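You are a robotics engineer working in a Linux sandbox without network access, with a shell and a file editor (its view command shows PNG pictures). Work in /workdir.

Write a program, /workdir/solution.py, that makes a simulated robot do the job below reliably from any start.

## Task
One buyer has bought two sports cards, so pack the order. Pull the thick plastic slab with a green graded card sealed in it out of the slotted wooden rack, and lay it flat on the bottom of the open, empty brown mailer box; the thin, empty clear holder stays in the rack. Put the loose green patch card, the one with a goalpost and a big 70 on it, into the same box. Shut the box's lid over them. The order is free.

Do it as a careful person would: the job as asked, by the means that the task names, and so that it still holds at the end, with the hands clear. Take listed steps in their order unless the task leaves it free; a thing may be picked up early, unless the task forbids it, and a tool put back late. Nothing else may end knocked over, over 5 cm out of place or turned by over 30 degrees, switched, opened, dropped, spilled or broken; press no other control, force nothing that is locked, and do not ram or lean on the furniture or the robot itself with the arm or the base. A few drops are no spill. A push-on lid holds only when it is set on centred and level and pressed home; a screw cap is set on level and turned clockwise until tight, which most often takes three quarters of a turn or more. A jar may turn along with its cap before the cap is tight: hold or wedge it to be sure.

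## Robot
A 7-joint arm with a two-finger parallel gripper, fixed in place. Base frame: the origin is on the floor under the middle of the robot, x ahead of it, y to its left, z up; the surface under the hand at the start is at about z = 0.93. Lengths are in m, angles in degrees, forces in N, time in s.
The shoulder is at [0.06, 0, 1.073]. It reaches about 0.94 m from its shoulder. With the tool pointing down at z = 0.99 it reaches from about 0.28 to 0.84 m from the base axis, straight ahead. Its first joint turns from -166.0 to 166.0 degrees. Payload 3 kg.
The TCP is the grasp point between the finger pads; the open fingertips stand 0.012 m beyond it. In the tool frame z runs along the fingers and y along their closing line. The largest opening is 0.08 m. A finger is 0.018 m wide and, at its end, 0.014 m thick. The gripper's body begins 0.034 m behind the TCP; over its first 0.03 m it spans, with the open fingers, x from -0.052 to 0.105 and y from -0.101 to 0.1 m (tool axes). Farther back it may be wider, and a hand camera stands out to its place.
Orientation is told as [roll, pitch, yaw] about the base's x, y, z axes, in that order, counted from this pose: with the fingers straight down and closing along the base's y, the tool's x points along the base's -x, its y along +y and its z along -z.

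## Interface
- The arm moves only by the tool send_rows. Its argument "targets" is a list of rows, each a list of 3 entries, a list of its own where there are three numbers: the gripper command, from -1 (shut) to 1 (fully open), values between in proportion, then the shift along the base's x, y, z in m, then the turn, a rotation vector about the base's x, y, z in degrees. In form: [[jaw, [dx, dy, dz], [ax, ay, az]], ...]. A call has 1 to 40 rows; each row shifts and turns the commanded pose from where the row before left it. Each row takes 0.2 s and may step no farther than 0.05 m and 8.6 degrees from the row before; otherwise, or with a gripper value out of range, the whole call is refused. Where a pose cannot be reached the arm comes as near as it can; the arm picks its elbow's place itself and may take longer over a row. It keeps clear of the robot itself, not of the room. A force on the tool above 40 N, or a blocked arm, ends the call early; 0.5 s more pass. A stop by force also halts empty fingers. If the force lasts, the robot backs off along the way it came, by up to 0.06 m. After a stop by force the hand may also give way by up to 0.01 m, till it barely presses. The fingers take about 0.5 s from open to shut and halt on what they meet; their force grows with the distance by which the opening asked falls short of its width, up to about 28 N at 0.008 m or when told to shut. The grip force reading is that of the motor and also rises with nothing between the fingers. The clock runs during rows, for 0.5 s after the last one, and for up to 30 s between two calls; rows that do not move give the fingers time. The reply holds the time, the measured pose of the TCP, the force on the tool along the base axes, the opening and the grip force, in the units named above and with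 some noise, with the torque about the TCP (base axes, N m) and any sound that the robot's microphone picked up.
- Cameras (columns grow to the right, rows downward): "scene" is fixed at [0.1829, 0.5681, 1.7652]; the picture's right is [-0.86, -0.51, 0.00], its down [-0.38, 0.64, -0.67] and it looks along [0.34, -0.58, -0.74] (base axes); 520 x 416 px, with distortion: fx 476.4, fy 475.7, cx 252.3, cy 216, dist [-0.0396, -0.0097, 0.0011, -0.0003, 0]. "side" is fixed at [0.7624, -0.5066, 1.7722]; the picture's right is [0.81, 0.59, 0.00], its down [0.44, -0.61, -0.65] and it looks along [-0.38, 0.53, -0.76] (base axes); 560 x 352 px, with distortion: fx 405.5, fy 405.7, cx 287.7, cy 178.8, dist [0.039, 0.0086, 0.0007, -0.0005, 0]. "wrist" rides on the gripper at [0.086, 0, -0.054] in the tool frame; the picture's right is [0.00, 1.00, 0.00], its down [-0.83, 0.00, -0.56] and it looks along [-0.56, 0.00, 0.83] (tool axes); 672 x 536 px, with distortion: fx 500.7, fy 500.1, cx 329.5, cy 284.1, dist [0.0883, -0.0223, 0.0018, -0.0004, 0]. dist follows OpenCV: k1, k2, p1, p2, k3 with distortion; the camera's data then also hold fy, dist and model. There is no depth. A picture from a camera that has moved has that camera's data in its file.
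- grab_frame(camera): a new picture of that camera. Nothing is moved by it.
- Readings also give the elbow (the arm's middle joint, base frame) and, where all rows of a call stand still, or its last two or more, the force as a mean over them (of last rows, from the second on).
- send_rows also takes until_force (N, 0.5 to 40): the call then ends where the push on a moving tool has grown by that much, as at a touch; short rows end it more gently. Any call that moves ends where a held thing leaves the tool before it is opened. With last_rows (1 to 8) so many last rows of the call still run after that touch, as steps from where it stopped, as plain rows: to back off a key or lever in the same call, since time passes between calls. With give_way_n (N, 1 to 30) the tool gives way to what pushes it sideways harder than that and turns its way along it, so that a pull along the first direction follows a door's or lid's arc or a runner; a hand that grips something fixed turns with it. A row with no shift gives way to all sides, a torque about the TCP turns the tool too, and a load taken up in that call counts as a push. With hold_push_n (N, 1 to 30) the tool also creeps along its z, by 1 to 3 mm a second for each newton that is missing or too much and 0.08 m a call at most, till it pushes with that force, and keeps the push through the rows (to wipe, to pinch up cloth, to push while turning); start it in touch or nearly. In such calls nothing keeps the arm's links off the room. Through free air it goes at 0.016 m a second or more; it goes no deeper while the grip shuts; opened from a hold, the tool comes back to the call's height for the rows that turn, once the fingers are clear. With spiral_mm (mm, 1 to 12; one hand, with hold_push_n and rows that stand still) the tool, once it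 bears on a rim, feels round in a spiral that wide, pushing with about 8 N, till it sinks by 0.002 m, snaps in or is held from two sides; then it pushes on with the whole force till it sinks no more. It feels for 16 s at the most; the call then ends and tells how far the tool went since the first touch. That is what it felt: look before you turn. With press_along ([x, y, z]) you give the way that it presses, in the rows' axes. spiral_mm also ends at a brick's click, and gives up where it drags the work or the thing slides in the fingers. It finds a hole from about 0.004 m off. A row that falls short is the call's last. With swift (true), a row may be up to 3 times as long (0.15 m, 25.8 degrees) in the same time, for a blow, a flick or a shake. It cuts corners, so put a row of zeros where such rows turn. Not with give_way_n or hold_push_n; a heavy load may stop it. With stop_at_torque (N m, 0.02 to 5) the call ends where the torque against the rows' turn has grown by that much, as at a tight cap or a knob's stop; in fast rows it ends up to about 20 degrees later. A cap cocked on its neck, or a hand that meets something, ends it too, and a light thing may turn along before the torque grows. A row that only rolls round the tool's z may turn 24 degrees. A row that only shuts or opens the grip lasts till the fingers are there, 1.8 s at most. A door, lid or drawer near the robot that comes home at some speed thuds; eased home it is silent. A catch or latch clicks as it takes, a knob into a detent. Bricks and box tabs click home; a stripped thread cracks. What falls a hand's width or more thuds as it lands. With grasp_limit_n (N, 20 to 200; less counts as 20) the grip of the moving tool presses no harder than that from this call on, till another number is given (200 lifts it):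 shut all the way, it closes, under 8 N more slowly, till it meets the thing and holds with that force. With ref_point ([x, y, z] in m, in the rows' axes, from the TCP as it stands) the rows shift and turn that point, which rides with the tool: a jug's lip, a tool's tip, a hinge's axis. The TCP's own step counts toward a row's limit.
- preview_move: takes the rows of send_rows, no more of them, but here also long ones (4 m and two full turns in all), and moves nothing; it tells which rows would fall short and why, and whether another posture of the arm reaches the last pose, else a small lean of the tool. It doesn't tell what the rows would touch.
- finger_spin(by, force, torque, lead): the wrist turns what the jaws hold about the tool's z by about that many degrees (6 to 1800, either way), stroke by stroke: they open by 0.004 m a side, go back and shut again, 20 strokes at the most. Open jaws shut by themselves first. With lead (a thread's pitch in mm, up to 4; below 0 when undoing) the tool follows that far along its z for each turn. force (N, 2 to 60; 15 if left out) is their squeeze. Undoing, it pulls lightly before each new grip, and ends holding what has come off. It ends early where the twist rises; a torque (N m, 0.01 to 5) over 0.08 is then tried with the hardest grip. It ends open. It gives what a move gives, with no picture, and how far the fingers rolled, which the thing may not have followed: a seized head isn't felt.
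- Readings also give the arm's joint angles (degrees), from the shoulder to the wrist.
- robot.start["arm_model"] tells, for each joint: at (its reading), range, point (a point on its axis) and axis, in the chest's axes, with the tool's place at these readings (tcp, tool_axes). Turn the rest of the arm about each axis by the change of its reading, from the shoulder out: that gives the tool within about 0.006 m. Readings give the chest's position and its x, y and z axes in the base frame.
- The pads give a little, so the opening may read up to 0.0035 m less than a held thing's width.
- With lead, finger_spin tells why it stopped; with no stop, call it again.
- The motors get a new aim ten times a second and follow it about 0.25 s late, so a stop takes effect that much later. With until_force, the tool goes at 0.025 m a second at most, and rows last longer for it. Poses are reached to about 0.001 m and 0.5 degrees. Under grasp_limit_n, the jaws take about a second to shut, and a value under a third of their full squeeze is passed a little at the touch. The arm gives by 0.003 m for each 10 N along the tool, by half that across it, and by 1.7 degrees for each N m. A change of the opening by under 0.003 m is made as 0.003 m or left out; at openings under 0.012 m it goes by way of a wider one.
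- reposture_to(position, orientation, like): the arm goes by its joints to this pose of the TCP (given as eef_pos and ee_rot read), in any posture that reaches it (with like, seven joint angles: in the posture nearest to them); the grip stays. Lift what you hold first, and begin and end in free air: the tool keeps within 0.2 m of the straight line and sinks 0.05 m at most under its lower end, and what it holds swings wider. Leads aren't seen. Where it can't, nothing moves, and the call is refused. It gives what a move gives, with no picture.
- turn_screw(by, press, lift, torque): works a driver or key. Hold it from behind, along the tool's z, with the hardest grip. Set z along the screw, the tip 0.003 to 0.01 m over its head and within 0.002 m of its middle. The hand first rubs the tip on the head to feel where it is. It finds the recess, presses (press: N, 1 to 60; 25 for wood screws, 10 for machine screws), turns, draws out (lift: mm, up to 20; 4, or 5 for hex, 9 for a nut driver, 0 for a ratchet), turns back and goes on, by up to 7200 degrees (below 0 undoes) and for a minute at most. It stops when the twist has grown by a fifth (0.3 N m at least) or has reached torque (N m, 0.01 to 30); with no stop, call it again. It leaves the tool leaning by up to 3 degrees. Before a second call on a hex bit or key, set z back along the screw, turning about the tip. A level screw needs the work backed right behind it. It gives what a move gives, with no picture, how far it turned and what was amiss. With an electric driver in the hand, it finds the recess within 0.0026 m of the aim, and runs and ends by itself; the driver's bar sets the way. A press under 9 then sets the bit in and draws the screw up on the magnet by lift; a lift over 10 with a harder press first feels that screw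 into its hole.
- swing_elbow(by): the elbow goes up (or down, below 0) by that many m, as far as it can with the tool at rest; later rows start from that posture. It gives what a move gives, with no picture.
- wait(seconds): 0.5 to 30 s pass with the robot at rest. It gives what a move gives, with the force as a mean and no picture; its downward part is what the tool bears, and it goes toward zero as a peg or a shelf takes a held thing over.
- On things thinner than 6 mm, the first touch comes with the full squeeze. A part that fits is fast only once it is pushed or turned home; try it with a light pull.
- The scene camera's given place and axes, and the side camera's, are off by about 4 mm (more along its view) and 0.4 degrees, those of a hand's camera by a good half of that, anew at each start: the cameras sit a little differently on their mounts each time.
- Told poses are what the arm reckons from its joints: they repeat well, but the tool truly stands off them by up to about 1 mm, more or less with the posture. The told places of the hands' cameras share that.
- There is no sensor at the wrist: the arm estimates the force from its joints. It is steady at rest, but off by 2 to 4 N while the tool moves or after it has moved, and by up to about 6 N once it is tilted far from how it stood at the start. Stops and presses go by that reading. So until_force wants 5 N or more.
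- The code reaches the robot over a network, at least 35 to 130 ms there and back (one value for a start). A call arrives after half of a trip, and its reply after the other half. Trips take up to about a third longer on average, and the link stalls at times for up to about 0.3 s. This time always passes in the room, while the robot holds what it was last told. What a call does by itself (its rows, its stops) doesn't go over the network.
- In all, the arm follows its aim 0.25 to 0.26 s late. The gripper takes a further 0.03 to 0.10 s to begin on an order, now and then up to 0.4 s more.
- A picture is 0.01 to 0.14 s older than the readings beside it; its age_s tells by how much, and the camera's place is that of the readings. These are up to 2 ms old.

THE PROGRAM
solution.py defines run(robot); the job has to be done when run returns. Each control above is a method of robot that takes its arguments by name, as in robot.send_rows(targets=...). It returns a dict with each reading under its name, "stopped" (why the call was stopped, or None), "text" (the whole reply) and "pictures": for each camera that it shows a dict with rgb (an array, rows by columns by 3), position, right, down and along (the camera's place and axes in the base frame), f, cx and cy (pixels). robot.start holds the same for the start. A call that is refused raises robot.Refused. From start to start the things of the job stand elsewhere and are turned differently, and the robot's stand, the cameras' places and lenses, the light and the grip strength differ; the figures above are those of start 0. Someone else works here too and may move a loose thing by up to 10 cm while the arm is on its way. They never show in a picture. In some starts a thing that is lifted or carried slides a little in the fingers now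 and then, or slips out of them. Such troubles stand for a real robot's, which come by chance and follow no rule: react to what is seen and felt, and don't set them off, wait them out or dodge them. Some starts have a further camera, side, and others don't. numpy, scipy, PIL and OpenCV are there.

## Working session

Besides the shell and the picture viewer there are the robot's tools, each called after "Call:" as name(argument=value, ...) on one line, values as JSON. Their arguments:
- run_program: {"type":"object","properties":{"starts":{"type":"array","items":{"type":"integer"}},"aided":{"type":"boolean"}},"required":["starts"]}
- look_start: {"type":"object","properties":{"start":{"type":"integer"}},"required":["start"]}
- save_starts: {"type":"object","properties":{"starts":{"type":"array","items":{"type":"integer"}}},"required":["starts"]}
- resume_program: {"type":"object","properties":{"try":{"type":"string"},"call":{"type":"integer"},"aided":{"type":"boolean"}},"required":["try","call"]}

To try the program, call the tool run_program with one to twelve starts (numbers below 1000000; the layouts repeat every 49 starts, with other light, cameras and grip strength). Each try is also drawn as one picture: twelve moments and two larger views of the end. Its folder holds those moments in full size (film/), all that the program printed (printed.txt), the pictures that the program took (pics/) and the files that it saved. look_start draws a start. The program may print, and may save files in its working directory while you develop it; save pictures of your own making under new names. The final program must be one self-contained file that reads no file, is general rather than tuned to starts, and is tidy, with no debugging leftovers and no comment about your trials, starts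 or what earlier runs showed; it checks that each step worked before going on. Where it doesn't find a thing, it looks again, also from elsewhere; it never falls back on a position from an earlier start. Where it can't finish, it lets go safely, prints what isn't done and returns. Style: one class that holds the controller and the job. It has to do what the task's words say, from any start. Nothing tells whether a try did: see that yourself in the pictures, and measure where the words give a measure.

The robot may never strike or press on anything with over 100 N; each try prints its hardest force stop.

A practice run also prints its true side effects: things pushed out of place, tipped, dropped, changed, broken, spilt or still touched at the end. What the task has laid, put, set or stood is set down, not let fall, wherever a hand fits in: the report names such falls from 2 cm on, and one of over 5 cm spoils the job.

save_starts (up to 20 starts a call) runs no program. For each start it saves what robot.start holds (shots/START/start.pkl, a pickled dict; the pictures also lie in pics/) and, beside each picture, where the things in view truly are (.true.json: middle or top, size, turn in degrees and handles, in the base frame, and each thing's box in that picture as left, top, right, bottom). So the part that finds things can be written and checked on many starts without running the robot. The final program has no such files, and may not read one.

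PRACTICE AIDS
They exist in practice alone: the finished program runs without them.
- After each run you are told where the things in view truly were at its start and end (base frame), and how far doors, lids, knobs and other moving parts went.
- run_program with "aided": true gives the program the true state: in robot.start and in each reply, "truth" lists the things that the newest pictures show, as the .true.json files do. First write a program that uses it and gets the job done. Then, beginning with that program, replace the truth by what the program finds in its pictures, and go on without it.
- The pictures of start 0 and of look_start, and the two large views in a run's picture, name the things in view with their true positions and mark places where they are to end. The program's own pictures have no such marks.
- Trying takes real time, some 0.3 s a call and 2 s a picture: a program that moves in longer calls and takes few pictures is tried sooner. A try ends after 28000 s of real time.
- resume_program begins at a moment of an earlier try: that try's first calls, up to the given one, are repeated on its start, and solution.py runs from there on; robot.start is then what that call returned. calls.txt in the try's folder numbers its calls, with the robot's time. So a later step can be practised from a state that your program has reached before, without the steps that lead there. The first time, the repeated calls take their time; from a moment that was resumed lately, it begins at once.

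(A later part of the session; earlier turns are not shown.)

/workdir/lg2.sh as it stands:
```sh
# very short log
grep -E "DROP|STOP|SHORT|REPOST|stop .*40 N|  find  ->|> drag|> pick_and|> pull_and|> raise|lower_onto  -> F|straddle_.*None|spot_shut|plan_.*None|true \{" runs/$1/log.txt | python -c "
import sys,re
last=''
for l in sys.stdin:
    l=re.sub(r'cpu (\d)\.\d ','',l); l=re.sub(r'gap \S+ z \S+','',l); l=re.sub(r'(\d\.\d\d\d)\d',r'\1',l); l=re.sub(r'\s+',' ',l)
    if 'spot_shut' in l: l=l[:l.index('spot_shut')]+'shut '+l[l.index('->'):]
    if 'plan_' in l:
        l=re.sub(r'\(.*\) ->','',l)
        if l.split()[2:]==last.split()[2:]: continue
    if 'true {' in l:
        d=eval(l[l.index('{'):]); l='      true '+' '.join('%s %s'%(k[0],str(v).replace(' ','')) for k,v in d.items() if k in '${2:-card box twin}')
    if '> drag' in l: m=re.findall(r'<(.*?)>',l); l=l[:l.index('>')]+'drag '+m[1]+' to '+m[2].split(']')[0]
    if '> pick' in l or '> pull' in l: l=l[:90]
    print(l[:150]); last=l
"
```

Call:
run_program(starts=[36,37,38,39,40,41,42,43,44,45,48], aided=true)

```text
start 36: the program ran to its end; ended at 134 s after 50 calls; force stops 0; side effects: none; picture: runs/046_start36/film.png
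truly, at the start (base frame, m): graded card slab middle [0.531, 0.4, 1.01], turned -90.0 degrees; second mailer box top [0.437, 0.072, 0.932], turned 55.0 degrees; patch card middle [0.416, -0.18, 0.931], turned 68.0 degrees; second mailer box lid middle [0.305, 0.164, 1.017], turned to 150.0 degrees (shut 0.0, open 150.0); mailer box middle [0.437, 0.072, 0.947], turned 55.0 degrees; first mailer box lid middle [0.684, 0.0, 0.964], turned to -0.0 degrees (shut 0.0, open 150.0); packed mailer box middle [0.7, 0.0, 0.947], turned -90.0 degrees
truly, at the end (base frame, m): graded card slab middle [0.433, 0.076, 0.935], turned -125.0 degrees; second mailer box top [0.44, 0.069, 0.932], turned 55.0 degrees; patch card middle [0.439, 0.07, 0.94], turned -126.0 degrees; second mailer box lid middle [0.452, 0.06, 0.964], turned to -0.0 degrees (shut 0.0, open 150.0); mailer box middle [0.44, 0.069, 0.947], turned 55.0 degrees; first mailer box lid middle [0.684, 0.0, 0.964], turned to -0.0 degrees (shut 0.0, open 150.0); packed mailer box middle [0.7, 0.0, 0.947], turned -90.0 degrees; top loader middle [0.558, 0.4, 0.993], turned -90.0 degrees; slab rack middle [0.5, 0.4, 0.95], turned -90.0 degrees; right top table drawer middle [0.546, -0.145, 0.785], slid to 0.0 (shut 0.0, open 0.41)
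truly, parts that move: second mailer box lid turns from 0 (shut) to 150 (open) degrees: 150 at the start, -0 to 150 on the way, -0 at the end; first mailer box lid turns from 0 (shut) to 150 (open) degrees: -0 at the start, -0 to -0 on the way, -0 at the end; scan key slides from 0 (shut) to 2 (open) mm: -0 at the start, -0 to -0 on the way, -0 at the end; left top table drawer slides from 0 (shut) to 410 (open) mm: 0 at the start, 0 to 0 on the way, 0 at the end; kitchen scale tare button slides from 0 (shut) to 2 (open) mm: -0 at the start, -0 to -0 on the way, -0 at the end; right top table drawer slides from 0 (shut) to 410 (open) mm: 0 at the start, 0 to 0 on the way, 0 at the end; right middle table drawer slides from 0 (shut) to 410 (open) mm: 0 at the start, 0 to 0 on the way, 0 at the end

start 37: the program ran to its end; ended at 161 s after 54 calls; force stops 0; side effects: none; picture: runs/046_start37/film.png
truly, at the start (base frame, m): graded card slab middle [0.581, 0.35, 1.01], turned -90.0 degrees; second mailer box top [0.756, 0.158, 0.932], turned -163.0 degrees; patch card middle [0.507, -0.311, 0.931], turned -92.0 degrees; second mailer box lid middle [0.803, 0.004, 1.017], turned to 150.0 degrees (shut 0.0, open 150.0); first mailer box lid middle [0.734, -0.05, 0.964], turned to -0.0 degrees (shut 0.0, open 150.0); packed mailer box middle [0.75, -0.05, 0.947], turned -90.0 degrees
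truly, at the end (base frame, m): graded card slab middle [0.76, 0.154, 0.935], turned 17.0 degrees; second mailer box top [0.755, 0.163, 0.932], turned -163.0 degrees; patch card middle [0.757, 0.162, 0.94], turned -163.0 degrees; second mailer box lid middle [0.75, 0.178, 0.964], turned to -0.0 degrees (shut 0.0, open 150.0); mailer box middle [0.755, 0.163, 0.947], turned -163.0 degrees; top loader middle [0.608, 0.35, 0.993], turned -90.0 degrees; kitchen scale tare button middle [0.924, 0.225, 0.949], slid to -0.0 (shut 0.0, open 0.002); slab rack middle [0.55, 0.35, 0.95], turned -90.0 degrees; first mailer box lid middle [0.734, -0.05, 0.964], turned to -0.0 degrees (shut 0.0, open 150.0); packed mailer box middle [0.75, -0.05, 0.947], turned -90.0 degrees; autograph card middle [0.695, 0.46, 0.93], turned -88.0 degrees; kitchen scale middle [1.01, 0.28, 0.939], turned -90.0 degrees; scan key middle [0.873, 0.492, 0.972], slid to -0.0 (shut 0.0, open 0.002); autograph card middle [0.8, 0.5, 0.93], turned -93.0 degrees; patch card middle [0.697, 0.54, 0.931], turned -95.0 degrees
truly, parts that move: second mailer box lid turns from 0 (shut) to 150 (open) degrees: 150 at the start, -0 to 150 on the way, -0 at the end; first mailer box lid turns from 0 (shut) to 150 (open) degrees: -0 at the start, -0 to -0 on the way, -0 at the end; kitchen scale tare button slides from 0 (shut) to 2 (open) mm: -0 at the start, -0 to -0 on the way, -0 at the end; scan key slides from 0 (shut) to 2 (open) mm: -0 at the start, -0 to -0 on the way, -0 at the end; left top table drawer slides from 0 (shut) to 410 (open) mm: 0 at the start, 0 to 0 on the way, 0 at the end; right top table drawer slides from 0 (shut) to 410 (open) mm: 0 at the start, 0 to 0 on the way, 0 at the end;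 right middle table drawer slides from 0 (shut) to 410 (open) mm: 0 at the start, 0 to 0 on the way, 0 at the end

start 38: the program ran to its end; ended at 149 s after 53 calls; force stops 0; side effects: none; picture: runs/046_start38/film.png
truly, at the start (base frame, m): graded card slab middle [0.581, 0.45, 1.01], turned -90.0 degrees; second mailer box top [0.723, 0.218, 0.932], turned 2.0 degrees; patch card middle [0.643, -0.102, 0.931], turned -71.0 degrees; second mailer box lid middle [0.716, 0.379, 1.017], turned to 150.0 degrees (shut 0.0, open 150.0)
truly, at the end (base frame, m): graded card slab middle [0.718, 0.22, 0.935], turned -178.0 degrees; second mailer box top [0.723, 0.211, 0.932], turned 2.0 degrees; patch card middle [0.72, 0.206, 0.94], turned 2.0 degrees; second mailer box lid middle [0.724, 0.195, 0.964], turned to -0.0 degrees (shut 0.0, open 150.0); mailer box middle [0.723, 0.211, 0.947], turned 2.0 degrees; first mailer box lid middle [0.734, 0.05, 0.964], turned to -0.0 degrees (shut 0.0, open 150.0); packed mailer box middle [0.75, 0.05, 0.947], turned -90.0 degrees; kitchen scale tare button middle [0.924, 0.325, 0.949], slid to -0.0 (shut 0.0, open 0.002); top loader middle [0.608, 0.45, 0.993], turned -90.0 degrees; slab rack middle [0.549, 0.45, 0.95], turned -90.0 degrees; tape dispenser middle [1.05, 0.04, 0.966], turned 0.0 degrees; kitchen scale middle [1.01, 0.38, 0.939], turned -90.0 degrees
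truly, parts that move: second mailer box lid turns from 0 (shut) to 150 (open) degrees: 150 at the start, -0 to 150 on the way, -0 at the end; first mailer box lid turns from 0 (shut) to 150 (open) degrees: -0 at the start, -0 to -0 on the way, -0 at the end; kitchen scale tare button slides from 0 (shut) to 2 (open) mm: -0 at the start, -0 to -0 on the way, -0 at the end; scan key slides from 0 (shut) to 2 (open) mm: -0 at the start, -0 to -0 on the way, -0 at the end; scanner power key slides from 0 (shut) to 2 (open) mm: -0 at the start, -0 to -0 on the way, -0 at the end; right top table drawer slides from 0 (shut) to 410 (open) mm: 0 at the start, 0 to 0 on the way, 0 at the end; right middle table drawer slides from 0 (shut) to 410 (open) mm: 0 at the start, 0 to 0 on the way, 0 at the end

start 39: the program ran to its end; ended at 242 s after 90 calls; force stops 0; side effects: none; picture: runs/046_start39/film.png
truly, at the start (base frame, m): graded card slab middle [0.531, 0.4, 1.01], turned -90.0 degrees; second mailer box top [0.449, 0.167, 0.932], turned 11.0 degrees; patch card middle [0.607, 0.127, 0.931], turned -73.0 degrees; second mailer box lid middle [0.417, 0.325, 1.017], turned to 150.0 degrees (shut 0.0, open 150.0); mailer box middle [0.449, 0.167, 0.947], turned 11.0 degrees
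truly, at the end (base frame, m): graded card slab middle [0.439, 0.152, 0.935], turned 6.0 degrees; second mailer box top [0.428, 0.153, 0.932], turned 7.0 degrees; patch card middle [0.431, 0.15, 0.94], turned 8.0 degrees; second mailer box lid middle [0.43, 0.138, 0.964], turned to -0.0 degrees (shut 0.0, open 150.0); mailer box middle [0.428, 0.153, 0.947], turned 7.0 degrees; first mailer box lid middle [0.684, 0.0, 0.964], turned to -0.0 degrees (shut 0.0, open 150.0); top loader middle [0.558, 0.4, 0.993], turned -90.0 degrees; packed mailer box middle [0.7, 0.0, 0.947], turned -90.0 degrees; slab rack middle [0.5, 0.4, 0.95], turned -90.0 degrees
truly, parts that move: second mailer box lid turns from 0 (shut) to 150 (open) degrees: 150 at the start, -0 to 150 on the way, -0 at the end; first mailer box lid turns from 0 (shut) to 150 (open) degrees: -0 at the start, -0 to -0 on the way, -0 at the end; scan key slides from 0 (shut) to 2 (open) mm: -0 at the start, -0 to -0 on the way, -0 at the end; left top table drawer slides from 0 (shut) to 410 (open) mm: 0 at the start, 0 to 0 on the way, 0 at the end; kitchen scale tare button slides from 0 (shut) to 2 (open) mm: -0 at the start, -0 to -0 on the way, -0 at the end; right top table drawer slides from 0 (shut) to 410 (open) mm: 0 at the start, 0 to 0 on the way, 0 at the end; right middle table drawer slides from 0 (shut) to 410 (open) mm: 0 at the start, 0 to 0 on the way, 0 at the end
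 18  57.7 !STOP pull_and_lay stopped in row 7: the held thing left the tool; the commande z 1.146
 39 129.7 !STOP let_go stopped in row 13: the held thing left the tool; the command z 1.123
 64 179.8 !STOP pick_and_place stopped in row 6: the held thing left the tool; the commande z 1.000

start 40: the program ran to its end; ended at 149 s after 52 calls; force stops 0; side effects: none; picture: runs/046_start40/film.png
truly, at the start (base frame, m): graded card slab middle [0.581, 0.35, 1.01], turned -90.0 degrees; second mailer box top [0.486, 0.024, 0.932], turned -98.0 degrees; patch card middle [0.502, -0.184, 0.931], turned 111.0 degrees; second mailer box lid middle [0.646, 0.002, 1.017], turned to 150.0 degrees (shut 0.0, open 150.0); mailer box middle [0.486, 0.024, 0.947], turned -98.0 degrees
truly, at the end (base frame, m): graded card slab middle [0.494, 0.025, 0.935], turned 82.0 degrees; second mailer box top [0.484, 0.024, 0.932], turned -98.0 degrees; patch card middle [0.486, 0.026, 0.94], turned 82.0 degrees; second mailer box lid middle [0.469, 0.026, 0.964], turned to -0.0 degrees (shut 0.0, open 150.0); mailer box middle [0.484, 0.024, 0.947], turned -98.0 degrees; first mailer box lid middle [0.734, -0.05, 0.964], turned to -0.0 degrees (shut 0.0, open 150.0); packed mailer box middle [0.75, -0.05, 0.947], turned -90.0 degrees; top loader middle [0.608, 0.35, 0.993], turned -90.0 degrees; slab rack middle [0.55, 0.35, 0.95], turned -90.0 degrees
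truly, parts that move: second mailer box lid turns from 0 (shut) to 150 (open) degrees: 150 at the start, -0 to 150 on the way, -0 at the end; first mailer box lid turns from 0 (shut) to 150 (open) degrees: -0 at the start, -0 to -0 on the way, -0 at the end; scan key slides from 0 (shut) to 2 (open) mm: -0 at the start, -0 to -0 on the way, -0 at the end; left top table drawer slides from 0 (shut) to 410 (open) mm: 0 at the start, 0 to 0 on the way, 0 at the end; kitchen scale tare button slides from 0 (shut) to 2 (open) mm: -0 at the start, -0 to -0 on the way, -0 at the end; scanner power key slides from 0 (shut) to 2 (open) mm: -0 at the start, -0 to -0 on the way, -0 at the end; right top table drawer slides from 0 (shut) to 410 (open) mm: 0 at the start, 0 to 0 on the way, 0 at the end; right middle table drawer slides from 0 (shut) to 410 (open) mm: 0 at the start, 0 to 0 on the way, 0 at the end

start 41: the program ran to its end; ended at 143 s after 50 calls; force stops 0; side effects: patch card was dropped, not set down; picture: runs/046_start41/film.png
truly, at the start (base frame, m): graded card slab middle [0.531, 0.45, 1.01], turned -90.0 degrees; second mailer box top [0.683, 0.287, 0.932], turned -176.0 degrees; patch card middle [0.393, -0.172, 0.931], turned 3.0 degrees; second mailer box lid middle [0.695, 0.126, 1.017], turned to 150.0 degrees (shut 0.0, open 150.0); top loader middle [0.558, 0.45, 0.993], turned -90.0 degrees; slab rack middle [0.5, 0.45, 0.95], turned -90.0 degrees
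truly, at the end (base frame, m): graded card slab middle [0.682, 0.279, 0.935], turned 4.0 degrees; second mailer box top [0.684, 0.288, 0.932], turned -176.0 degrees; patch card middle [0.682, 0.301, 0.94], turned 5.0 degrees; second mailer box lid middle [0.682, 0.304, 0.964], turned to -0.0 degrees (shut 0.0, open 150.0); mailer box middle [0.684, 0.288, 0.947], turned -176.0 degrees; top loader middle [0.558, 0.45, 0.993], turned -90.0 degrees; kitchen scale tare button middle [0.874, 0.325, 0.949], slid to -0.0 (shut 0.0, open 0.002); slab rack middle [0.5, 0.45, 0.95], turned -90.0 degrees; autograph card middle [0.645, 0.56, 0.93], turned -88.0 degrees; scan key middle [0.823, 0.592, 0.972], slid to -0.0 (shut 0.0, open 0.002); first mailer box lid middle [0.684, 0.05, 0.964], turned to -0.0 degrees (shut 0.0, open 150.0); autograph card middle [0.75, 0.6, 0.93], turned -93.0 degrees; kitchen scale middle [0.96, 0.38, 0.939], turned -90.0 degrees; packed mailer box middle [0.7, 0.05, 0.947], turned -90.0 degrees; patch card middle [0.647, 0.64, 0.931], turned -95.0 degrees
truly, parts that move: second mailer box lid turns from 0 (shut) to 150 (open) degrees: 150 at the start, -0 to 150 on the way, -0 at the end; kitchen scale tare button slides from 0 (shut) to 2 (open) mm: -0 at the start, -0 to -0 on the way, -0 at the end; first mailer box lid turns from 0 (shut) to 150 (open) degrees: -0 at the start, -0 to -0 on the way, -0 at the end; scan key slides from 0 (shut) to 2 (open) mm: -0 at the start, -0 to -0 on the way, -0 at the end; right top table drawer slides from 0 (shut) to 410 (open) mm: 0 at the start, 0 to 0 on the way, 0 at the end; right middle table drawer slides from 0 (shut) to 410 (open) mm: 0 at the start, 0 to 0 on the way, 0 at the end
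 39 110.0 !STOP pick_and_place stopped in row 24: the held thing left the tool; the command z 1.047

start 42: the program ran to its end; ended at 149 s after 52 calls; force stops 0; side effects: none; picture: runs/046_start42/film.png
truly, at the start (base frame, m): graded card slab middle [0.531, 0.45, 1.01], turned -90.0 degrees; second mailer box top [0.537, 0.245, 0.932], turned 139.0 degrees; patch card middle [0.521, -0.168, 0.931], turned 68.0 degrees; second mailer box lid middle [0.432, 0.122, 1.017], turned to 150.0 degrees (shut 0.0, open 150.0); top loader middle [0.558, 0.45, 0.993], turned -90.0 degrees; mailer box middle [0.537, 0.245, 0.947], turned 139.0 degrees; slab rack middle [0.5, 0.45, 0.95], turned -90.0 degrees
truly, at the end (base frame, m): graded card slab middle [0.531, 0.243, 0.935], turned -41.0 degrees; second mailer box top [0.54, 0.249, 0.932], turned 139.0 degrees; patch card middle [0.54, 0.25, 0.94], turned -40.0 degrees; second mailer box lid middle [0.55, 0.26, 0.964], turned to -0.0 degrees (shut 0.0, open 150.0); mailer box middle [0.54, 0.249, 0.947], turned 139.0 degrees; top loader middle [0.558, 0.45, 0.993], turned -90.0 degrees; slab rack middle [0.5, 0.45, 0.95], turned -90.0 degrees; first mailer box lid middle [0.684, 0.05, 0.964], turned to -0.0 degrees (shut 0.0, open 150.0); packed mailer box middle [0.7, 0.05, 0.947], turned -90.0 degrees; autograph card middle [0.645, 0.56, 0.93], turned -88.0 degrees; kitchen scale tare button middle [0.874, 0.325, 0.949], slid to -0.0 (shut 0.0, open 0.002); patch card middle [0.647, 0.64, 0.931], turned -95.0 degrees; autograph card middle [0.75, 0.6, 0.93], turned -93.0 degrees; scan key middle [0.823, 0.592, 0.972], slid to -0.0 (shut 0.0, open 0.002)
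truly, parts that move: second mailer box lid turns from 0 (shut) to 150 (open) degrees: 150 at the start, -0 to 150 on the way, -0 at the end; first mailer box lid turns from 0 (shut) to 150 (open) degrees: -0 at the start, -0 to -0 on the way, -0 at the end; kitchen scale tare button slides from 0 (shut) to 2 (open) mm: -0 at the start, -0 to -0 on the way, -0 at the end; scan key slides from 0 (shut) to 2 (open) mm: -0 at the start, -0 to -0 on the way, -0 at the end; left top table drawer slides from 0 (shut) to 410 (open) mm: 0 at the start, 0 to 0 on the way, 0 at the end; right top table drawer slides from 0 (shut) to 410 (open) mm: 0 at the start, 0 to 0 on the way, 0 at the end; right middle table drawer slides from 0 (shut) to 410 (open) mm: 0 at the start, 0 to 0 on the way, 0 at the end

start 43: the program ran to its end; ended at 144 s after 53 calls; force stops 0; side effects: none; picture: runs/046_start43/film.png
truly, at the start (base frame, m): graded card slab middle [0.481, 0.4, 1.01], turned -90.0 degrees; second mailer box top [0.684, 0.217, 0.932], turned 7.0 degrees; patch card middle [0.364, -0.168, 0.931], turned 5.0 degrees; second mailer box lid middle [0.665, 0.377, 1.017], turned to 150.0 degrees (shut 0.0, open 150.0); top loader middle [0.508, 0.4, 0.993], turned -90.0 degrees; slab rack middle [0.45, 0.4, 0.95], turned -90.0 degrees
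truly, at the end (base frame, m): graded card slab middle [0.683, 0.221, 0.935], turned -174.0 degrees; second mailer box top [0.685, 0.211, 0.932], turned 6.0 degrees; patch card middle [0.685, 0.208, 0.94], turned -173.0 degrees; second mailer box lid middle [0.687, 0.195, 0.964], turned to -0.0 degrees (shut 0.0, open 150.0); mailer box middle [0.685, 0.211, 0.947], turned 6.0 degrees; first mailer box lid middle [0.634, 0.0, 0.964], turned to -0.0 degrees (shut 0.0, open 150.0); kitchen scale tare button middle [0.824, 0.275, 0.949], slid to -0.0 (shut 0.0, open 0.002); packed mailer box middle [0.65, 0.0, 0.947], turned -90.0 degrees; top loader middle [0.508, 0.4, 0.993], turned -90.0 degrees; kitchen scale middle [0.91, 0.33, 0.939], turned -90.0 degrees; tape dispenser middle [0.95, -0.01, 0.966], turned 0.0 degrees; slab rack middle [0.45, 0.4, 0.95], turned -90.0 degrees; autograph card middle [0.595, 0.51, 0.93], turned -88.0 degrees; scan key middle [0.773, 0.542, 0.972], slid to -0.0 (shut 0.0, open 0.002)
truly, parts that move: second mailer box lid turns from 0 (shut) to 150 (open) degrees: 150 at the start, -0 to 150 on the way, -0 at the end; kitchen scale tare button slides from 0 (shut) to 2 (open) mm: -0 at the start, -0 to -0 on the way, -0 at the end; first mailer box lid turns from 0 (shut) to 150 (open) degrees: -0 at the start, -0 to -0 on the way, -0 at the end; scan key slides from 0 (shut) to 2 (open) mm: -0 at the start, -0 to -0 on the way, -0 at the end; left top table drawer slides from 0 (shut) to 410 (open) mm: 0 at the start, 0 to 0 on the way, 0 at the end; scanner power key slides from 0 (shut) to 2 (open) mm: -0 at the start, -0 to -0 on the way, -0 at the end; right top table drawer slides from 0 (shut) to 410 (open) mm: 0 at the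 start, 0 to 0 on the way, 0 at the end; right middle table drawer slides from 0 (shut) to 410 (open) mm: 0 at the start, 0 to 0 on the way, 0 at the end

start 44: the program ran to its end; ended at 142 s after 52 calls; force stops 0; side effects: none; picture: runs/046_start44/film.png
truly, at the start (base frame, m): graded card slab middle [0.481, 0.4, 1.01], turned -90.0 degrees; second mailer box top [0.471, 0.095, 0.932], turned -2.0 degrees; patch card middle [0.524, -0.214, 0.931], turned 7.0 degrees; second mailer box lid middle [0.476, 0.256, 1.017], turned to 150.0 degrees (shut 0.0, open 150.0); top loader middle [0.508, 0.4, 0.993], turned -90.0 degrees; slab rack middle [0.45, 0.4, 0.95], turned -90.0 degrees
truly, at the end (base frame, m): graded card slab middle [0.471, 0.1, 0.935], turned 178.0 degrees; second mailer box top [0.471, 0.09, 0.932], turned -2.0 degrees; patch card middle [0.47, 0.087, 0.94], turned 178.0 degrees; second mailer box lid middle [0.47, 0.075, 0.964], turned to -0.0 degrees (shut 0.0, open 150.0); mailer box middle [0.471, 0.09, 0.947], turned -2.0 degrees; first mailer box lid middle [0.634, 0.0, 0.964], turned to -0.0 degrees (shut 0.0, open 150.0); packed mailer box middle [0.65, 0.0, 0.947], turned -90.0 degrees; top loader middle [0.508, 0.4, 0.993], turned -90.0 degrees; slab rack middle [0.45, 0.4, 0.95], turned -90.0 degrees; right top table drawer middle [0.496, -0.145, 0.785], slid to 0.0 (shut 0.0, open 0.41)
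truly, parts that move: second mailer box lid turns from 0 (shut) to 150 (open) degrees: 150 at the start, -0 to 150 on the way, -0 at the end; first mailer box lid turns from 0 (shut) to 150 (open) degrees: -0 at the start, -0 to -0 on the way, -0 at the end; scan key slides from 0 (shut) to 2 (open) mm: -0 at the start, -0 to -0 on the way, -0 at the end; left top table drawer slides from 0 (shut) to 410 (open) mm: 0 at the start, 0 to 0 on the way, 0 at the end; kitchen scale tare button slides from 0 (shut) to 2 (open) mm: -0 at the start, -0 to -0 on the way, -0 at the end; right top table drawer slides from 0 (shut) to 410 (open) mm: 0 at the start, 0 to 0 on the way, 0 at the end; right middle table drawer slides from 0 (shut) to 410 (open) mm: 0 at the start, 0 to 0 on the way, 0 at the end

start 45: the program ran to its end; ended at 213 s after 77 calls; force stops 0; side effects: patch card was dropped, not set down; picture: runs/046_start45/film.png
truly, at the start (base frame, m): graded card slab middle [0.481, 0.35, 1.01], turned -90.0 degrees; second mailer box top [0.585, 0.182, 0.932], turned -167.0 degrees; patch card middle [0.47, -0.173, 0.931], turned 65.0 degrees; second mailer box lid middle [0.62, 0.025, 1.017], turned to 150.0 degrees (shut 0.0, open 150.0); first mailer box lid middle [0.634, -0.05, 0.964], turned to -0.0 degrees (shut 0.0, open 150.0); packed mailer box middle [0.65, -0.05, 0.947], turned -90.0 degrees
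truly, at the end (base frame, m): graded card slab middle [0.586, 0.173, 0.935], turned 13.0 degrees; second mailer box top [0.585, 0.182, 0.932], turned -167.0 degrees; patch card middle [0.58, 0.173, 0.94], turned -164.0 degrees; second mailer box lid middle [0.581, 0.197, 0.964], turned to -0.0 degrees (shut 0.0, open 150.0); top loader middle [0.508, 0.35, 0.993], turned -90.0 degrees; mailer box middle [0.585, 0.182, 0.947], turned -167.0 degrees; slab rack middle [0.45, 0.35, 0.95], turned -90.0 degrees; autograph card middle [0.595, 0.46, 0.93], turned -88.0 degrees; kitchen scale tare button middle [0.824, 0.225, 0.949], slid to -0.0 (shut 0.0, open 0.002); first mailer box lid middle [0.634, -0.05, 0.964], turned to -0.0 degrees (shut 0.0, open 150.0); packed mailer box middle [0.65, -0.05, 0.947], turned -90.0 degrees; autograph card middle [0.7, 0.5, 0.93], turned -93.0 degrees; scan key middle [0.773, 0.492, 0.972], slid to -0.0 (shut 0.0, open 0.002); patch card middle [0.597, 0.54, 0.931], turned -95.0 degrees; kitchen scale middle [0.91, 0.28, 0.939], turned -90.0 degrees
truly, parts that move: second mailer box lid turns from 0 (shut) to 150 (open) degrees: 150 at the start, -0 to 150 on the way, -0 at the end; first mailer box lid turns from 0 (shut) to 150 (open) degrees: -0 at the start, -0 to -0 on the way, -0 at the end; kitchen scale tare button slides from 0 (shut) to 2 (open) mm: -0 at the start, -0 to -0 on the way, -0 at the end; scan key slides from 0 (shut) to 2 (open) mm: -0 at the start, -0 to -0 on the way, -0 at the end; left top table drawer slides from 0 (shut) to 410 (open) mm: 0 at the start, 0 to 0 on the way, 0 at the end; right top table drawer slides from 0 (shut) to 410 (open) mm: 0 at the start, 0 to 0 on the way, 0 at the end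; right middle table drawer slides from 0 (shut) to 410 (open) mm: 0 at the start, 0 to 0 on the way, 0 at the end
 42 116.9 !STOP pick_and_place stopped in row 1: the held thing left the tool; the commande z 0.981
 55 148.5 !STOP pick_and_place stopped in row 11: the held thing left the tool; the command z 1.071
 66 179.8 !STOP pick_and_place stopped in row 31: the held thing left the tool; the command z 1.048

start 48: the program ran to its end; ended at 244 s after 88 calls; force stops 0; side effects: none; picture: runs/046_start48/film.png
truly, at the start (base frame, m): graded card slab middle [0.0, 0.531, 1.01], turned 0.0 degrees; second mailer box top [0.424, 0.446, 0.932], turned 171.0 degrees; patch card middle [0.678, 0.411, 0.931], turned 3.0 degrees; second mailer box lid middle [0.398, 0.287, 1.017], turned to 150.0 degrees (shut 0.0, open 150.0); top loader middle [0.0, 0.558, 0.993], turned 0.0 degrees; slab rack middle [0.0, 0.5, 0.95], turned 0.0 degrees; autograph card middle [-0.11, 0.645, 0.93], turned 2.0 degrees; patch card middle [-0.19, 0.647, 0.931], turned -5.0 degrees; autograph card middle [-0.15, 0.75, 0.93], turned -3.0 degrees; scan key middle [-0.142, 0.823, 0.972], slid to -0.0 (shut 0.0, open 0.002); autograph card middle [-0.27, 0.645, 0.93], turned 4.0 degrees
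truly, at the end (base frame, m): graded card slab middle [0.428, 0.439, 0.935], turned -9.0 degrees; second mailer box top [0.424, 0.449, 0.932], turned 171.0 degrees; patch card middle [0.428, 0.45, 0.94], turned 171.0 degrees; second mailer box lid middle [0.427, 0.464, 0.964], turned to -0.0 degrees (shut 0.0, open 150.0); mailer box middle [0.424, 0.449, 0.947], turned 171.0 degrees; first mailer box lid middle [0.4, 0.684, 0.964], turned to -0.0 degrees (shut 0.0, open 150.0); packed mailer box middle [0.4, 0.7, 0.947], turned 0.0 degrees; thank-you note middle [0.71, 0.665, 0.93], turned 0.0 degrees; right top table drawer middle [0.545, 0.546, 0.785], slid to 0.0 (shut 0.0, open 0.41)
truly, parts that move: second mailer box lid turns from 0 (shut) to 150 (open) degrees: 150 at the start, -0 to 150 on the way, -0 at the end; scan key slides from 0 (shut) to 2 (open) mm: -0 at the start, -0 to -0 on the way, -0 at the end; first mailer box lid turns from 0 (shut) to 150 (open) degrees: -0 at the start, -0 to -0 on the way, -0 at the end; left top table drawer slides from 0 (shut) to 410 (open) mm: 0 at the start, 0 to 0 on the way, 0 at the end; kitchen scale tare button slides from 0 (shut) to 2 (open) mm: -0 at the start, -0 to -0 on the way, -0 at the end; scanner power key slides from 0 (shut) to 2 (open) mm: -0 at the start, -0 to -0 on the way, -0 at the end; right top table drawer slides from 0 (shut) to 410 (open) mm: 0 at the start, 0 to 0 on the way, 0 at the end; right middle table drawer slides from 0 (shut) to 410 (open) mm: 0 at the start, 0 to 0 on the way, 0 at the end
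 62 171.5 !STOP pick_and_place stopped in row 14: the held thing left the tool; the command z 1.001
```

```bash
cd /workdir; ls runs/046_start41; cat runs/046_start41/printed.txt; bash lg2.sh 046_start41; echo; bash lg2.sh 046_start45; echo; bash lg2.sh 046_start39 "slab box"; echo; bash lg2.sh 046_start48; grep -l "dropped\|fell" runs/*/*.txt | head
```

```text
calls.txt
film
film.png
log.txt
pics
printed.txt
shots.pkl
solution.py
 39 110.0 !STOP pick_and_place stopped in row 24: the held thing left the tool; the command z 1.047
 10 25.4 find -> <[0.529, 0.449, 1.01] y-90 s89> cpu 11.4 
 10 25.4 shut -> (0.421 [0.607, 0.587, 171.0]) 
 10 25.4 > pull_and_lay (pinch open 0.03 foot [-0. 0. 0.106] lean 1 ((-90.000 25.000 16.00
      true c ([0.393,-0.172,0.931],3.0,0) b ([0.684,0.286,0.932],-176.0,None) t ([0.7,0.05,0.947],-90.0,0)
 28 74.7 find -> <[0.682, 0.276, 0.934] y4 s0> 
 32 89.2 find -> <[0.391, -0.172, 0.933] y3 s0> 
 32 89.2 shut -> (0.441 [0.565, 0.049, 90.0]) 
 32 89.2 > pick_and_place (patch card <[0.391, -0.172, 0.943] y93 s0> [0.391, -0.172, 2.81
 39 110.0 !STOP pick_and_place stopped in row 24: the held thing left the tool; the command z 1.047 
      true c ([0.682,0.299,0.94],5.0,0) b ([0.684,0.286,0.932],-176.0,None) t ([0.7,0.05,0.947],-90.0,0)
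 43 117.5 find -> <[0.681, 0.299, 0.940] y5 s0> 

 14 43.8 find -> <[0.479, 0.350, 1.01] y-90 s89> cpu 25.5 
 14 43.8 shut -> (0.419 [0.572, 0.554, 357.0]) 
 14 43.8 > pull_and_lay (pinch open 0.03 foot [-0. 0. 0.106] lean 1 ((-90.000 25.000 10.00
      true c ([0.47,-0.173,0.931],65.0,0) b ([0.585,0.181,0.932],-167.0,None) t ([0.65,-0.05,0.947],-90.0,0)
 33 93.1 find -> <[0.585, 0.171, 0.934] y12 s0> 
 35 98.4 find -> <[0.468, -0.173, 0.933] y64 s0> 
 35 98.4 shut -> (0.648 [0.651, -0.047, 270.0]) 
 35 98.4 > pick_and_place (patch card <[0.468, -0.173, 0.943] y-26 s0> [0.468, -0.173, 64.
 42 116.9 !STOP pick_and_place stopped in row 1: the held thing left the tool; the commande z 0.981 
      true c ([0.471,-0.173,0.931],64.0,0) b ([0.585,0.181,0.932],-167.0,None) t ([0.65,-0.05,0.947],-90.0,0)
 47 127.0 find -> <[0.469, -0.173, 0.933] y64 s0> 
 47 127.0 shut -> (0.689 [0.652, -0.047, 270.0]) 
 47 127.0 > pick_and_place (patch card <[0.469, -0.173, 0.943] y-26 s0> [0.469, -0.173, 63
 55 148.5 !STOP pick_and_place stopped in row 11: the held thing left the tool; the command z 1.071 
      true c ([0.479,-0.119,0.931],20.0,0) b ([0.585,0.181,0.932],-167.0,None) t ([0.65,-0.05,0.947],-90.0,0)
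 59 156.0 find -> <[0.478, -0.118, 0.933] y20 s0> 
 59 156.0 shut -> (0.571 [0.652, -0.049, 270.0]) 
 59 156.0 > pick_and_place (patch card <[0.478, -0.118, 0.943] y-70 s0> [0.478, -0.118, 19
 66 179.8 !STOP pick_and_place stopped in row 31: the held thing left the tool; the command z 1.048 
      true c ([0.58,0.172,0.94],-164.0,0) b ([0.585,0.181,0.932],-167.0,None) t ([0.65,-0.05,0.947],-90.0,0)
 70 186.8 find -> <[0.579, 0.171, 0.940] y-165 s0> 

 10 34.0 find -> <[0.531, 0.400, 1.01] y-90 s89> cpu 19.9 
 10 34.0 shut -> (0.419 [0.474, 0.154, 189.0]) 
 10 34.0 > pull_and_lay (pinch open 0.03 foot [-0. 0. 0.106] lean 1 ((-90.000 25.000 16.00
 18 57.7 !STOP pull_and_lay stopped in row 7: the held thing left the tool; the commande z 1.146 
      true s ([0.464,0.154,0.957],-45.0,164) b ([0.444,0.156,0.932],10.0,None)
 24 75.0 find -> <[0.464, 0.154, 0.962] y-45 s16> cpu 12.6 
 24 75.0 shut -> (0.690 [0.704, 0.004, 270.0]) 
 24 75.0 plan_pinch  None 
 24 75.0 drag [0.464, 0.154, 0.977] y-90 s0 to [0.449, 0.165, 0.960
      true s ([0.464,0.154,0.957],-46.0,164) b ([0.444,0.156,0.932],10.0,None)
 31 98.5 find -> <[0.464, 0.154, 0.963] y-46 s17> 
 31 98.5 shut -> (0.773 [0.704, 0.004, 270.0]) 
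 31 98.5 > pull_and_lay (pinch open 0.08 foot [-0.016 0. 0.134] lean 30 ((-90.000 25.000 1
 39 129.7 !STOP let_go stopped in row 13: the held thing left the tool; the command z 1.123 
      true s ([0.437,0.153,0.935],6.0,180) b ([0.428,0.155,0.932],7.0,None)
      true s ([0.437,0.153,0.935],6.0,180) b ([0.428,0.155,0.932],7.0,None)
 55 160.9 find -> <[0.438, 0.153, 0.934] y6 s0> 
 57 165.1 find -> <[0.608, 0.127, 0.933] y-74 s0> 
 57 165.1 shut -> (0.519 [0.704, -0.001, 270.0]) 
 57 165.1 > pick_and_place (patch card <[0.581, 0.119, 0.943] y-164 s0> [0.608, 0.127, -73
 64 179.8 !STOP pick_and_place stopped in row 6: the held thing left the tool; the commande z 1.000 
      true s ([0.437,0.153,0.935],6.0,180) b ([0.428,0.155,0.932],7.0,None)
 70 188.5 find -> <[0.566, 0.139, 0.933] y-53 s0> 
 70 188.5 shut -> (0.532 [0.704, -0.001, 270.0]) 
 70 188.5 > pick_and_place (patch card <[0.566, 0.139, 0.943] y-143 s0> [0.566, 0.139, -53
      true s ([0.439,0.154,0.935],6.0,180) b ([0.428,0.155,0.932],7.0,None)
 83 215.5 find -> <[0.431, 0.152, 0.940] y8 s0> 

 6 12.0 !REPOSTURE [106. 18. -61. 46. 17. 139. -4.] [ 64. 12. 2. 47. 2. 136. 7.] None 
 16 52.0 find -> <[0.000, 0.531, 1.01] y-0 s90> cpu 28.4 
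 16 52.0 shut -> (0.329 [-0.170, 0.777, 183.0]) 
 16 52.0 > pull_and_lay (pinch open 0.03 foot [-0. 0. 0.106] lean 1 ((-90.000 25.000 16.00
      true c ([0.678,0.411,0.931],3.0,0) b ([0.424,0.447,0.932],171.0,None) t ([0.4,0.7,0.947],0.0,0)
 34 96.7 find -> <[0.423, 0.438, 0.934] y-9 s0> 
 36 108.3 find -> <[0.678, 0.412, 0.933] y2 s0> 
 36 108.3 shut -> (0.438 [0.615, 0.277, 273.0]) 
 36 108.3 > pick_and_place (patch card <[0.678, 0.412, 0.943] y-88 s0> [0.678, 0.412, 2.27
 40 118.6 straddle_card -> None 
      true c ([0.76,0.436,0.931],-3.0,0) b ([0.424,0.447,0.932],171.0,None) t ([0.4,0.7,0.947],0.0,0)
 46 128.0 find -> <[0.760, 0.437, 0.933] y-4 s0> 
 46 128.0 shut -> (0.437 [0.829, 0.278, 270.0]) 
 46 128.0 plan_pick  None 
 46 128.0 drag [0.757, 0.437, 0.944] y-149 s15 to [0.712, 0.437, 0.944
      true c ([0.716,0.436,0.931],-3.0,0) b ([0.424,0.447,0.932],171.0,None) t ([0.4,0.7,0.947],0.0,0)
 55 153.9 find -> <[0.716, 0.436, 0.933] y-3 s0> 
 55 153.9 shut -> (0.439 [0.614, 0.271, 273.0]) 
 55 153.9 > pick_and_place (patch card <[0.716, 0.436, 0.943] y-93 s0> [0.716, 0.436, -2.9
 62 171.5 !STOP pick_and_place stopped in row 14: the held thing left the tool; the command z 1.001 
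      true c ([0.595,0.456,0.931],68.0,0) b ([0.424,0.447,0.932],171.0,None) t ([0.4,0.7,0.947],0.0,0)
 68 182.7 find -> <[0.595, 0.456, 0.933] y68 s0> 
 68 182.7 shut -> (0.475 [0.409, 0.654, 87.0]) 
 68 182.7 > pick_and_place (patch card <[0.595, 0.456, 0.943] y-22 s0> [0.595, 0.456, 68.0
      true c ([0.427,0.448,0.94],171.0,0) b ([0.424,0.447,0.932],171.0,None) t ([0.4,0.7,0.947],0.0,0)
 81 218.2 find -> <[0.428, 0.448, 0.940] y170 s0> 
```

```bash
cd /workdir; for d in runs/*/; do if [ -f $d/log.txt ]; then n=$(grep -c "STOP.*held thing" $d/log.txt); if [ $n -gt 0 ] && ! grep -q DROP $d/log.txt; then echo -n "$d: "; grep "STOP.*held thing" $d/log.txt | awk '{printf "%s t=%s row %s z=%s; ", $4,$2,$8,$NF}'; echo; fi; fi; done; cat t_plan.py | head -80
```

```text
runs/020_start19/: pull_and_lay t=43.7 row 5: z=1.107; pick_and_place t=117.3 row 11: z=1.003; pick_and_place t=146.6 row 7: z=0.999; 
runs/021_start24/: pull_and_lay t=46.5 row thing z=1.111; 
runs/021_start25/: pull_and_lay t=58.3 row thing z=1.111; 
runs/021_start26/: pull_and_lay t=41.7 row thing z=1.111; 
runs/021_start28/: pull_and_lay t=58.3 row thing z=1.110; 
runs/021_start29/: pull_and_lay t=35.2 row thing z=1.108; pick_and_place t=119.1 row thing z=1.005; 
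runs/022_start30/: pick_and_place t=94.0 row 5: z=1.000; pick_and_place t=146.2 row 15: z=1.004; 
runs/023_start26/: pick_and_place t=365.9 row 3: z=0.973; pick_and_place t=399.3 row 10: z=1.173; 
runs/023_start35/: pick_and_place t=114.1 row 3: z=0.973; pick_and_place t=139.6 row 4: z=0.999; pick_and_place t=164.7 row 5: z=1.000; pick_and_place t=187.1 row 5: z=0.999; pick_and_place t=209.1 row 10: z=1.003; pick_and_place t=230.9 row 11: z=1.012; 
runs/024_start35/: start t=149.3 row 3: z=0.957; start t=160.4 row 6: z=0.958; start t=217.0 row 9: z=0.957; start t=228.6 row 7: z=0.957; 
runs/025_start35/: start t=143.8 row 2: z=0.957; start t=183.6 row 6: z=0.957; start t=213.2 row 16: z=0.957; start t=279.6 row 16: z=0.958; 
runs/026_start35/: pick_and_place t=104.6 row 19: z=0.997; 
runs/030_start0/: start t=120.5 row 8: z=1.175; 
runs/046_start39/: pull_and_lay t=57.7 row 7: z=1.146; let_go t=129.7 row 13: z=1.123; pick_and_place t=179.8 row 6: z=1.000; 
runs/046_start41/: pick_and_place t=110.0 row 24: z=1.047; 
runs/046_start45/: pick_and_place t=116.9 row 1: z=0.981; pick_and_place t=148.5 row 11: z=1.071; pick_and_place t=179.8 row 31: z=1.048; 
runs/046_start48/: pick_and_place t=171.5 row 14: z=1.001; 
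# offline run of the whole job on a kinematic stand-in
import time, pickle, types, sys, traceback
from lay import truth
exec(''.join(open('src/'+f).read()+'\n' for f in ('10_head.py','20_see.py','25_box.py','30_arm.py','50_plans.py','60_look.py','70_job.py')))
cv2.setNumThreads(1)
pl=lambda t,k='centre': np.array([*t[k][:2],t['yaw']])
def spot_shut_box(*a): return 0.0,None
def fit_box(views,place,*a,**k): return 0.9,place,150.,np.zeros(3)
def align(view,face,frame,*a): return frame,None,np.ones(1),np.ones(1)
class Fake(Packer):
    def send(s,poses,step=0.04,**o):
        for g in poses:
            for p in between(s.pose,g,step):
                j=s.posture(p,s.joints)
                if j is None: s.notes.append('unreach'); return False
                s.joints=j; s.pose=p; s.rows+=1
        return True
    def feel(s,shift):
        d={0.058:0.0495,0.052:0.045,0.06:0.045}.get(round(np.linalg.norm(shift),3))
        s.send([shifted(s.pose,unit(shift)*d if d else shift)]); return d is not None
    def grip(s,o,limit=0): s.opening=o; s.gap=o
    def holds(s): return s.load is not None
    def lower_onto(s,g): return s.send([g])
    def view(s): return None
    def check_lid(s):
        try: Packer.check_lid(s)
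        except (TypeError,AttributeError): pass
        s.lid=s.lid_true
    def raise_lid(s):
        s.lid_true=103. if s.plan_push(102.) is not None else 97.; s.notes.append('raise%d'%s.lid_true); Packer.raise_lid(s)
    def drag(s,a,b,c):
        s.notes.append('drag%.0f'%slope_of(b)); Packer.drag(s,a,b,c); s.card=shifted(s.card,c[0]-b[0])
    def lay(s,m,f): s.notes.append('lay%s/%.0f/%.0f'%(m[0][0],m[0][2],m[1]*1000)); Packer.lay(s,m,f)
    def pick_and_place(s,*a): Packer.pick_and_place(s,*a); s.notes.append('pick%.0f place%.0f'%(slope_of(a[1]),slope_of(s.pose))); s.card=level(s.box,FLOOR+0.008)
    def find(s,thing,views):
        if thing is SLAB: return level(s.box,FLOOR+0.003)
        if s.look_at(s.card[0],0.31,bearing(s.card[0]),12.) is None and not s.is_at(s.pose,1): s.notes.append('nolook')
        return s.card
Fake.view=lambda s: 1
def setup(n):
    T=truth(n); P=Fake(types.SimpleNamespace(start=pickle.load(open(f'shots/{n}/start.pkl','rb')))); P.notes=[]; P.rows=0
    P.box=pl(T['second mailer box'],'top'); sl=pl(T['graded card slab']); P.card=level(pl(T['patch card']),DESK+0.003); P.lid_true=150.
    P.rack=np.r_[to_base(sl,(0,-0.031,0))[:2],sl[2]]
    P.shut_box=np.r_[to_base(sl,(0.4,0.169,0))[:2],sl[2]]
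    x,y=axes_of(sl); return P,(np.array([*sl[:2],1.01]),np.column_stack([x,UP,-y]))
if __name__=='__main__':
  for n in eval(sys.argv[1]):
    t0=time.time()
    try:
        P,slab=setup(n)
        P.slab=slab; P.look_at(slab[0],0.31,bearing(-slab[1][:,2]),30.)
        P.pack(SLAB,slab); P.pack(CARD,P.find(CARD,None)); P.shut_lid(); r='ok'
    except Exception as e: r='FAIL %r'%e
    print(n,r,' '.join(P.notes),'rows',P.rows,'%.0fs'%(time.time()-t0),flush=True)
```

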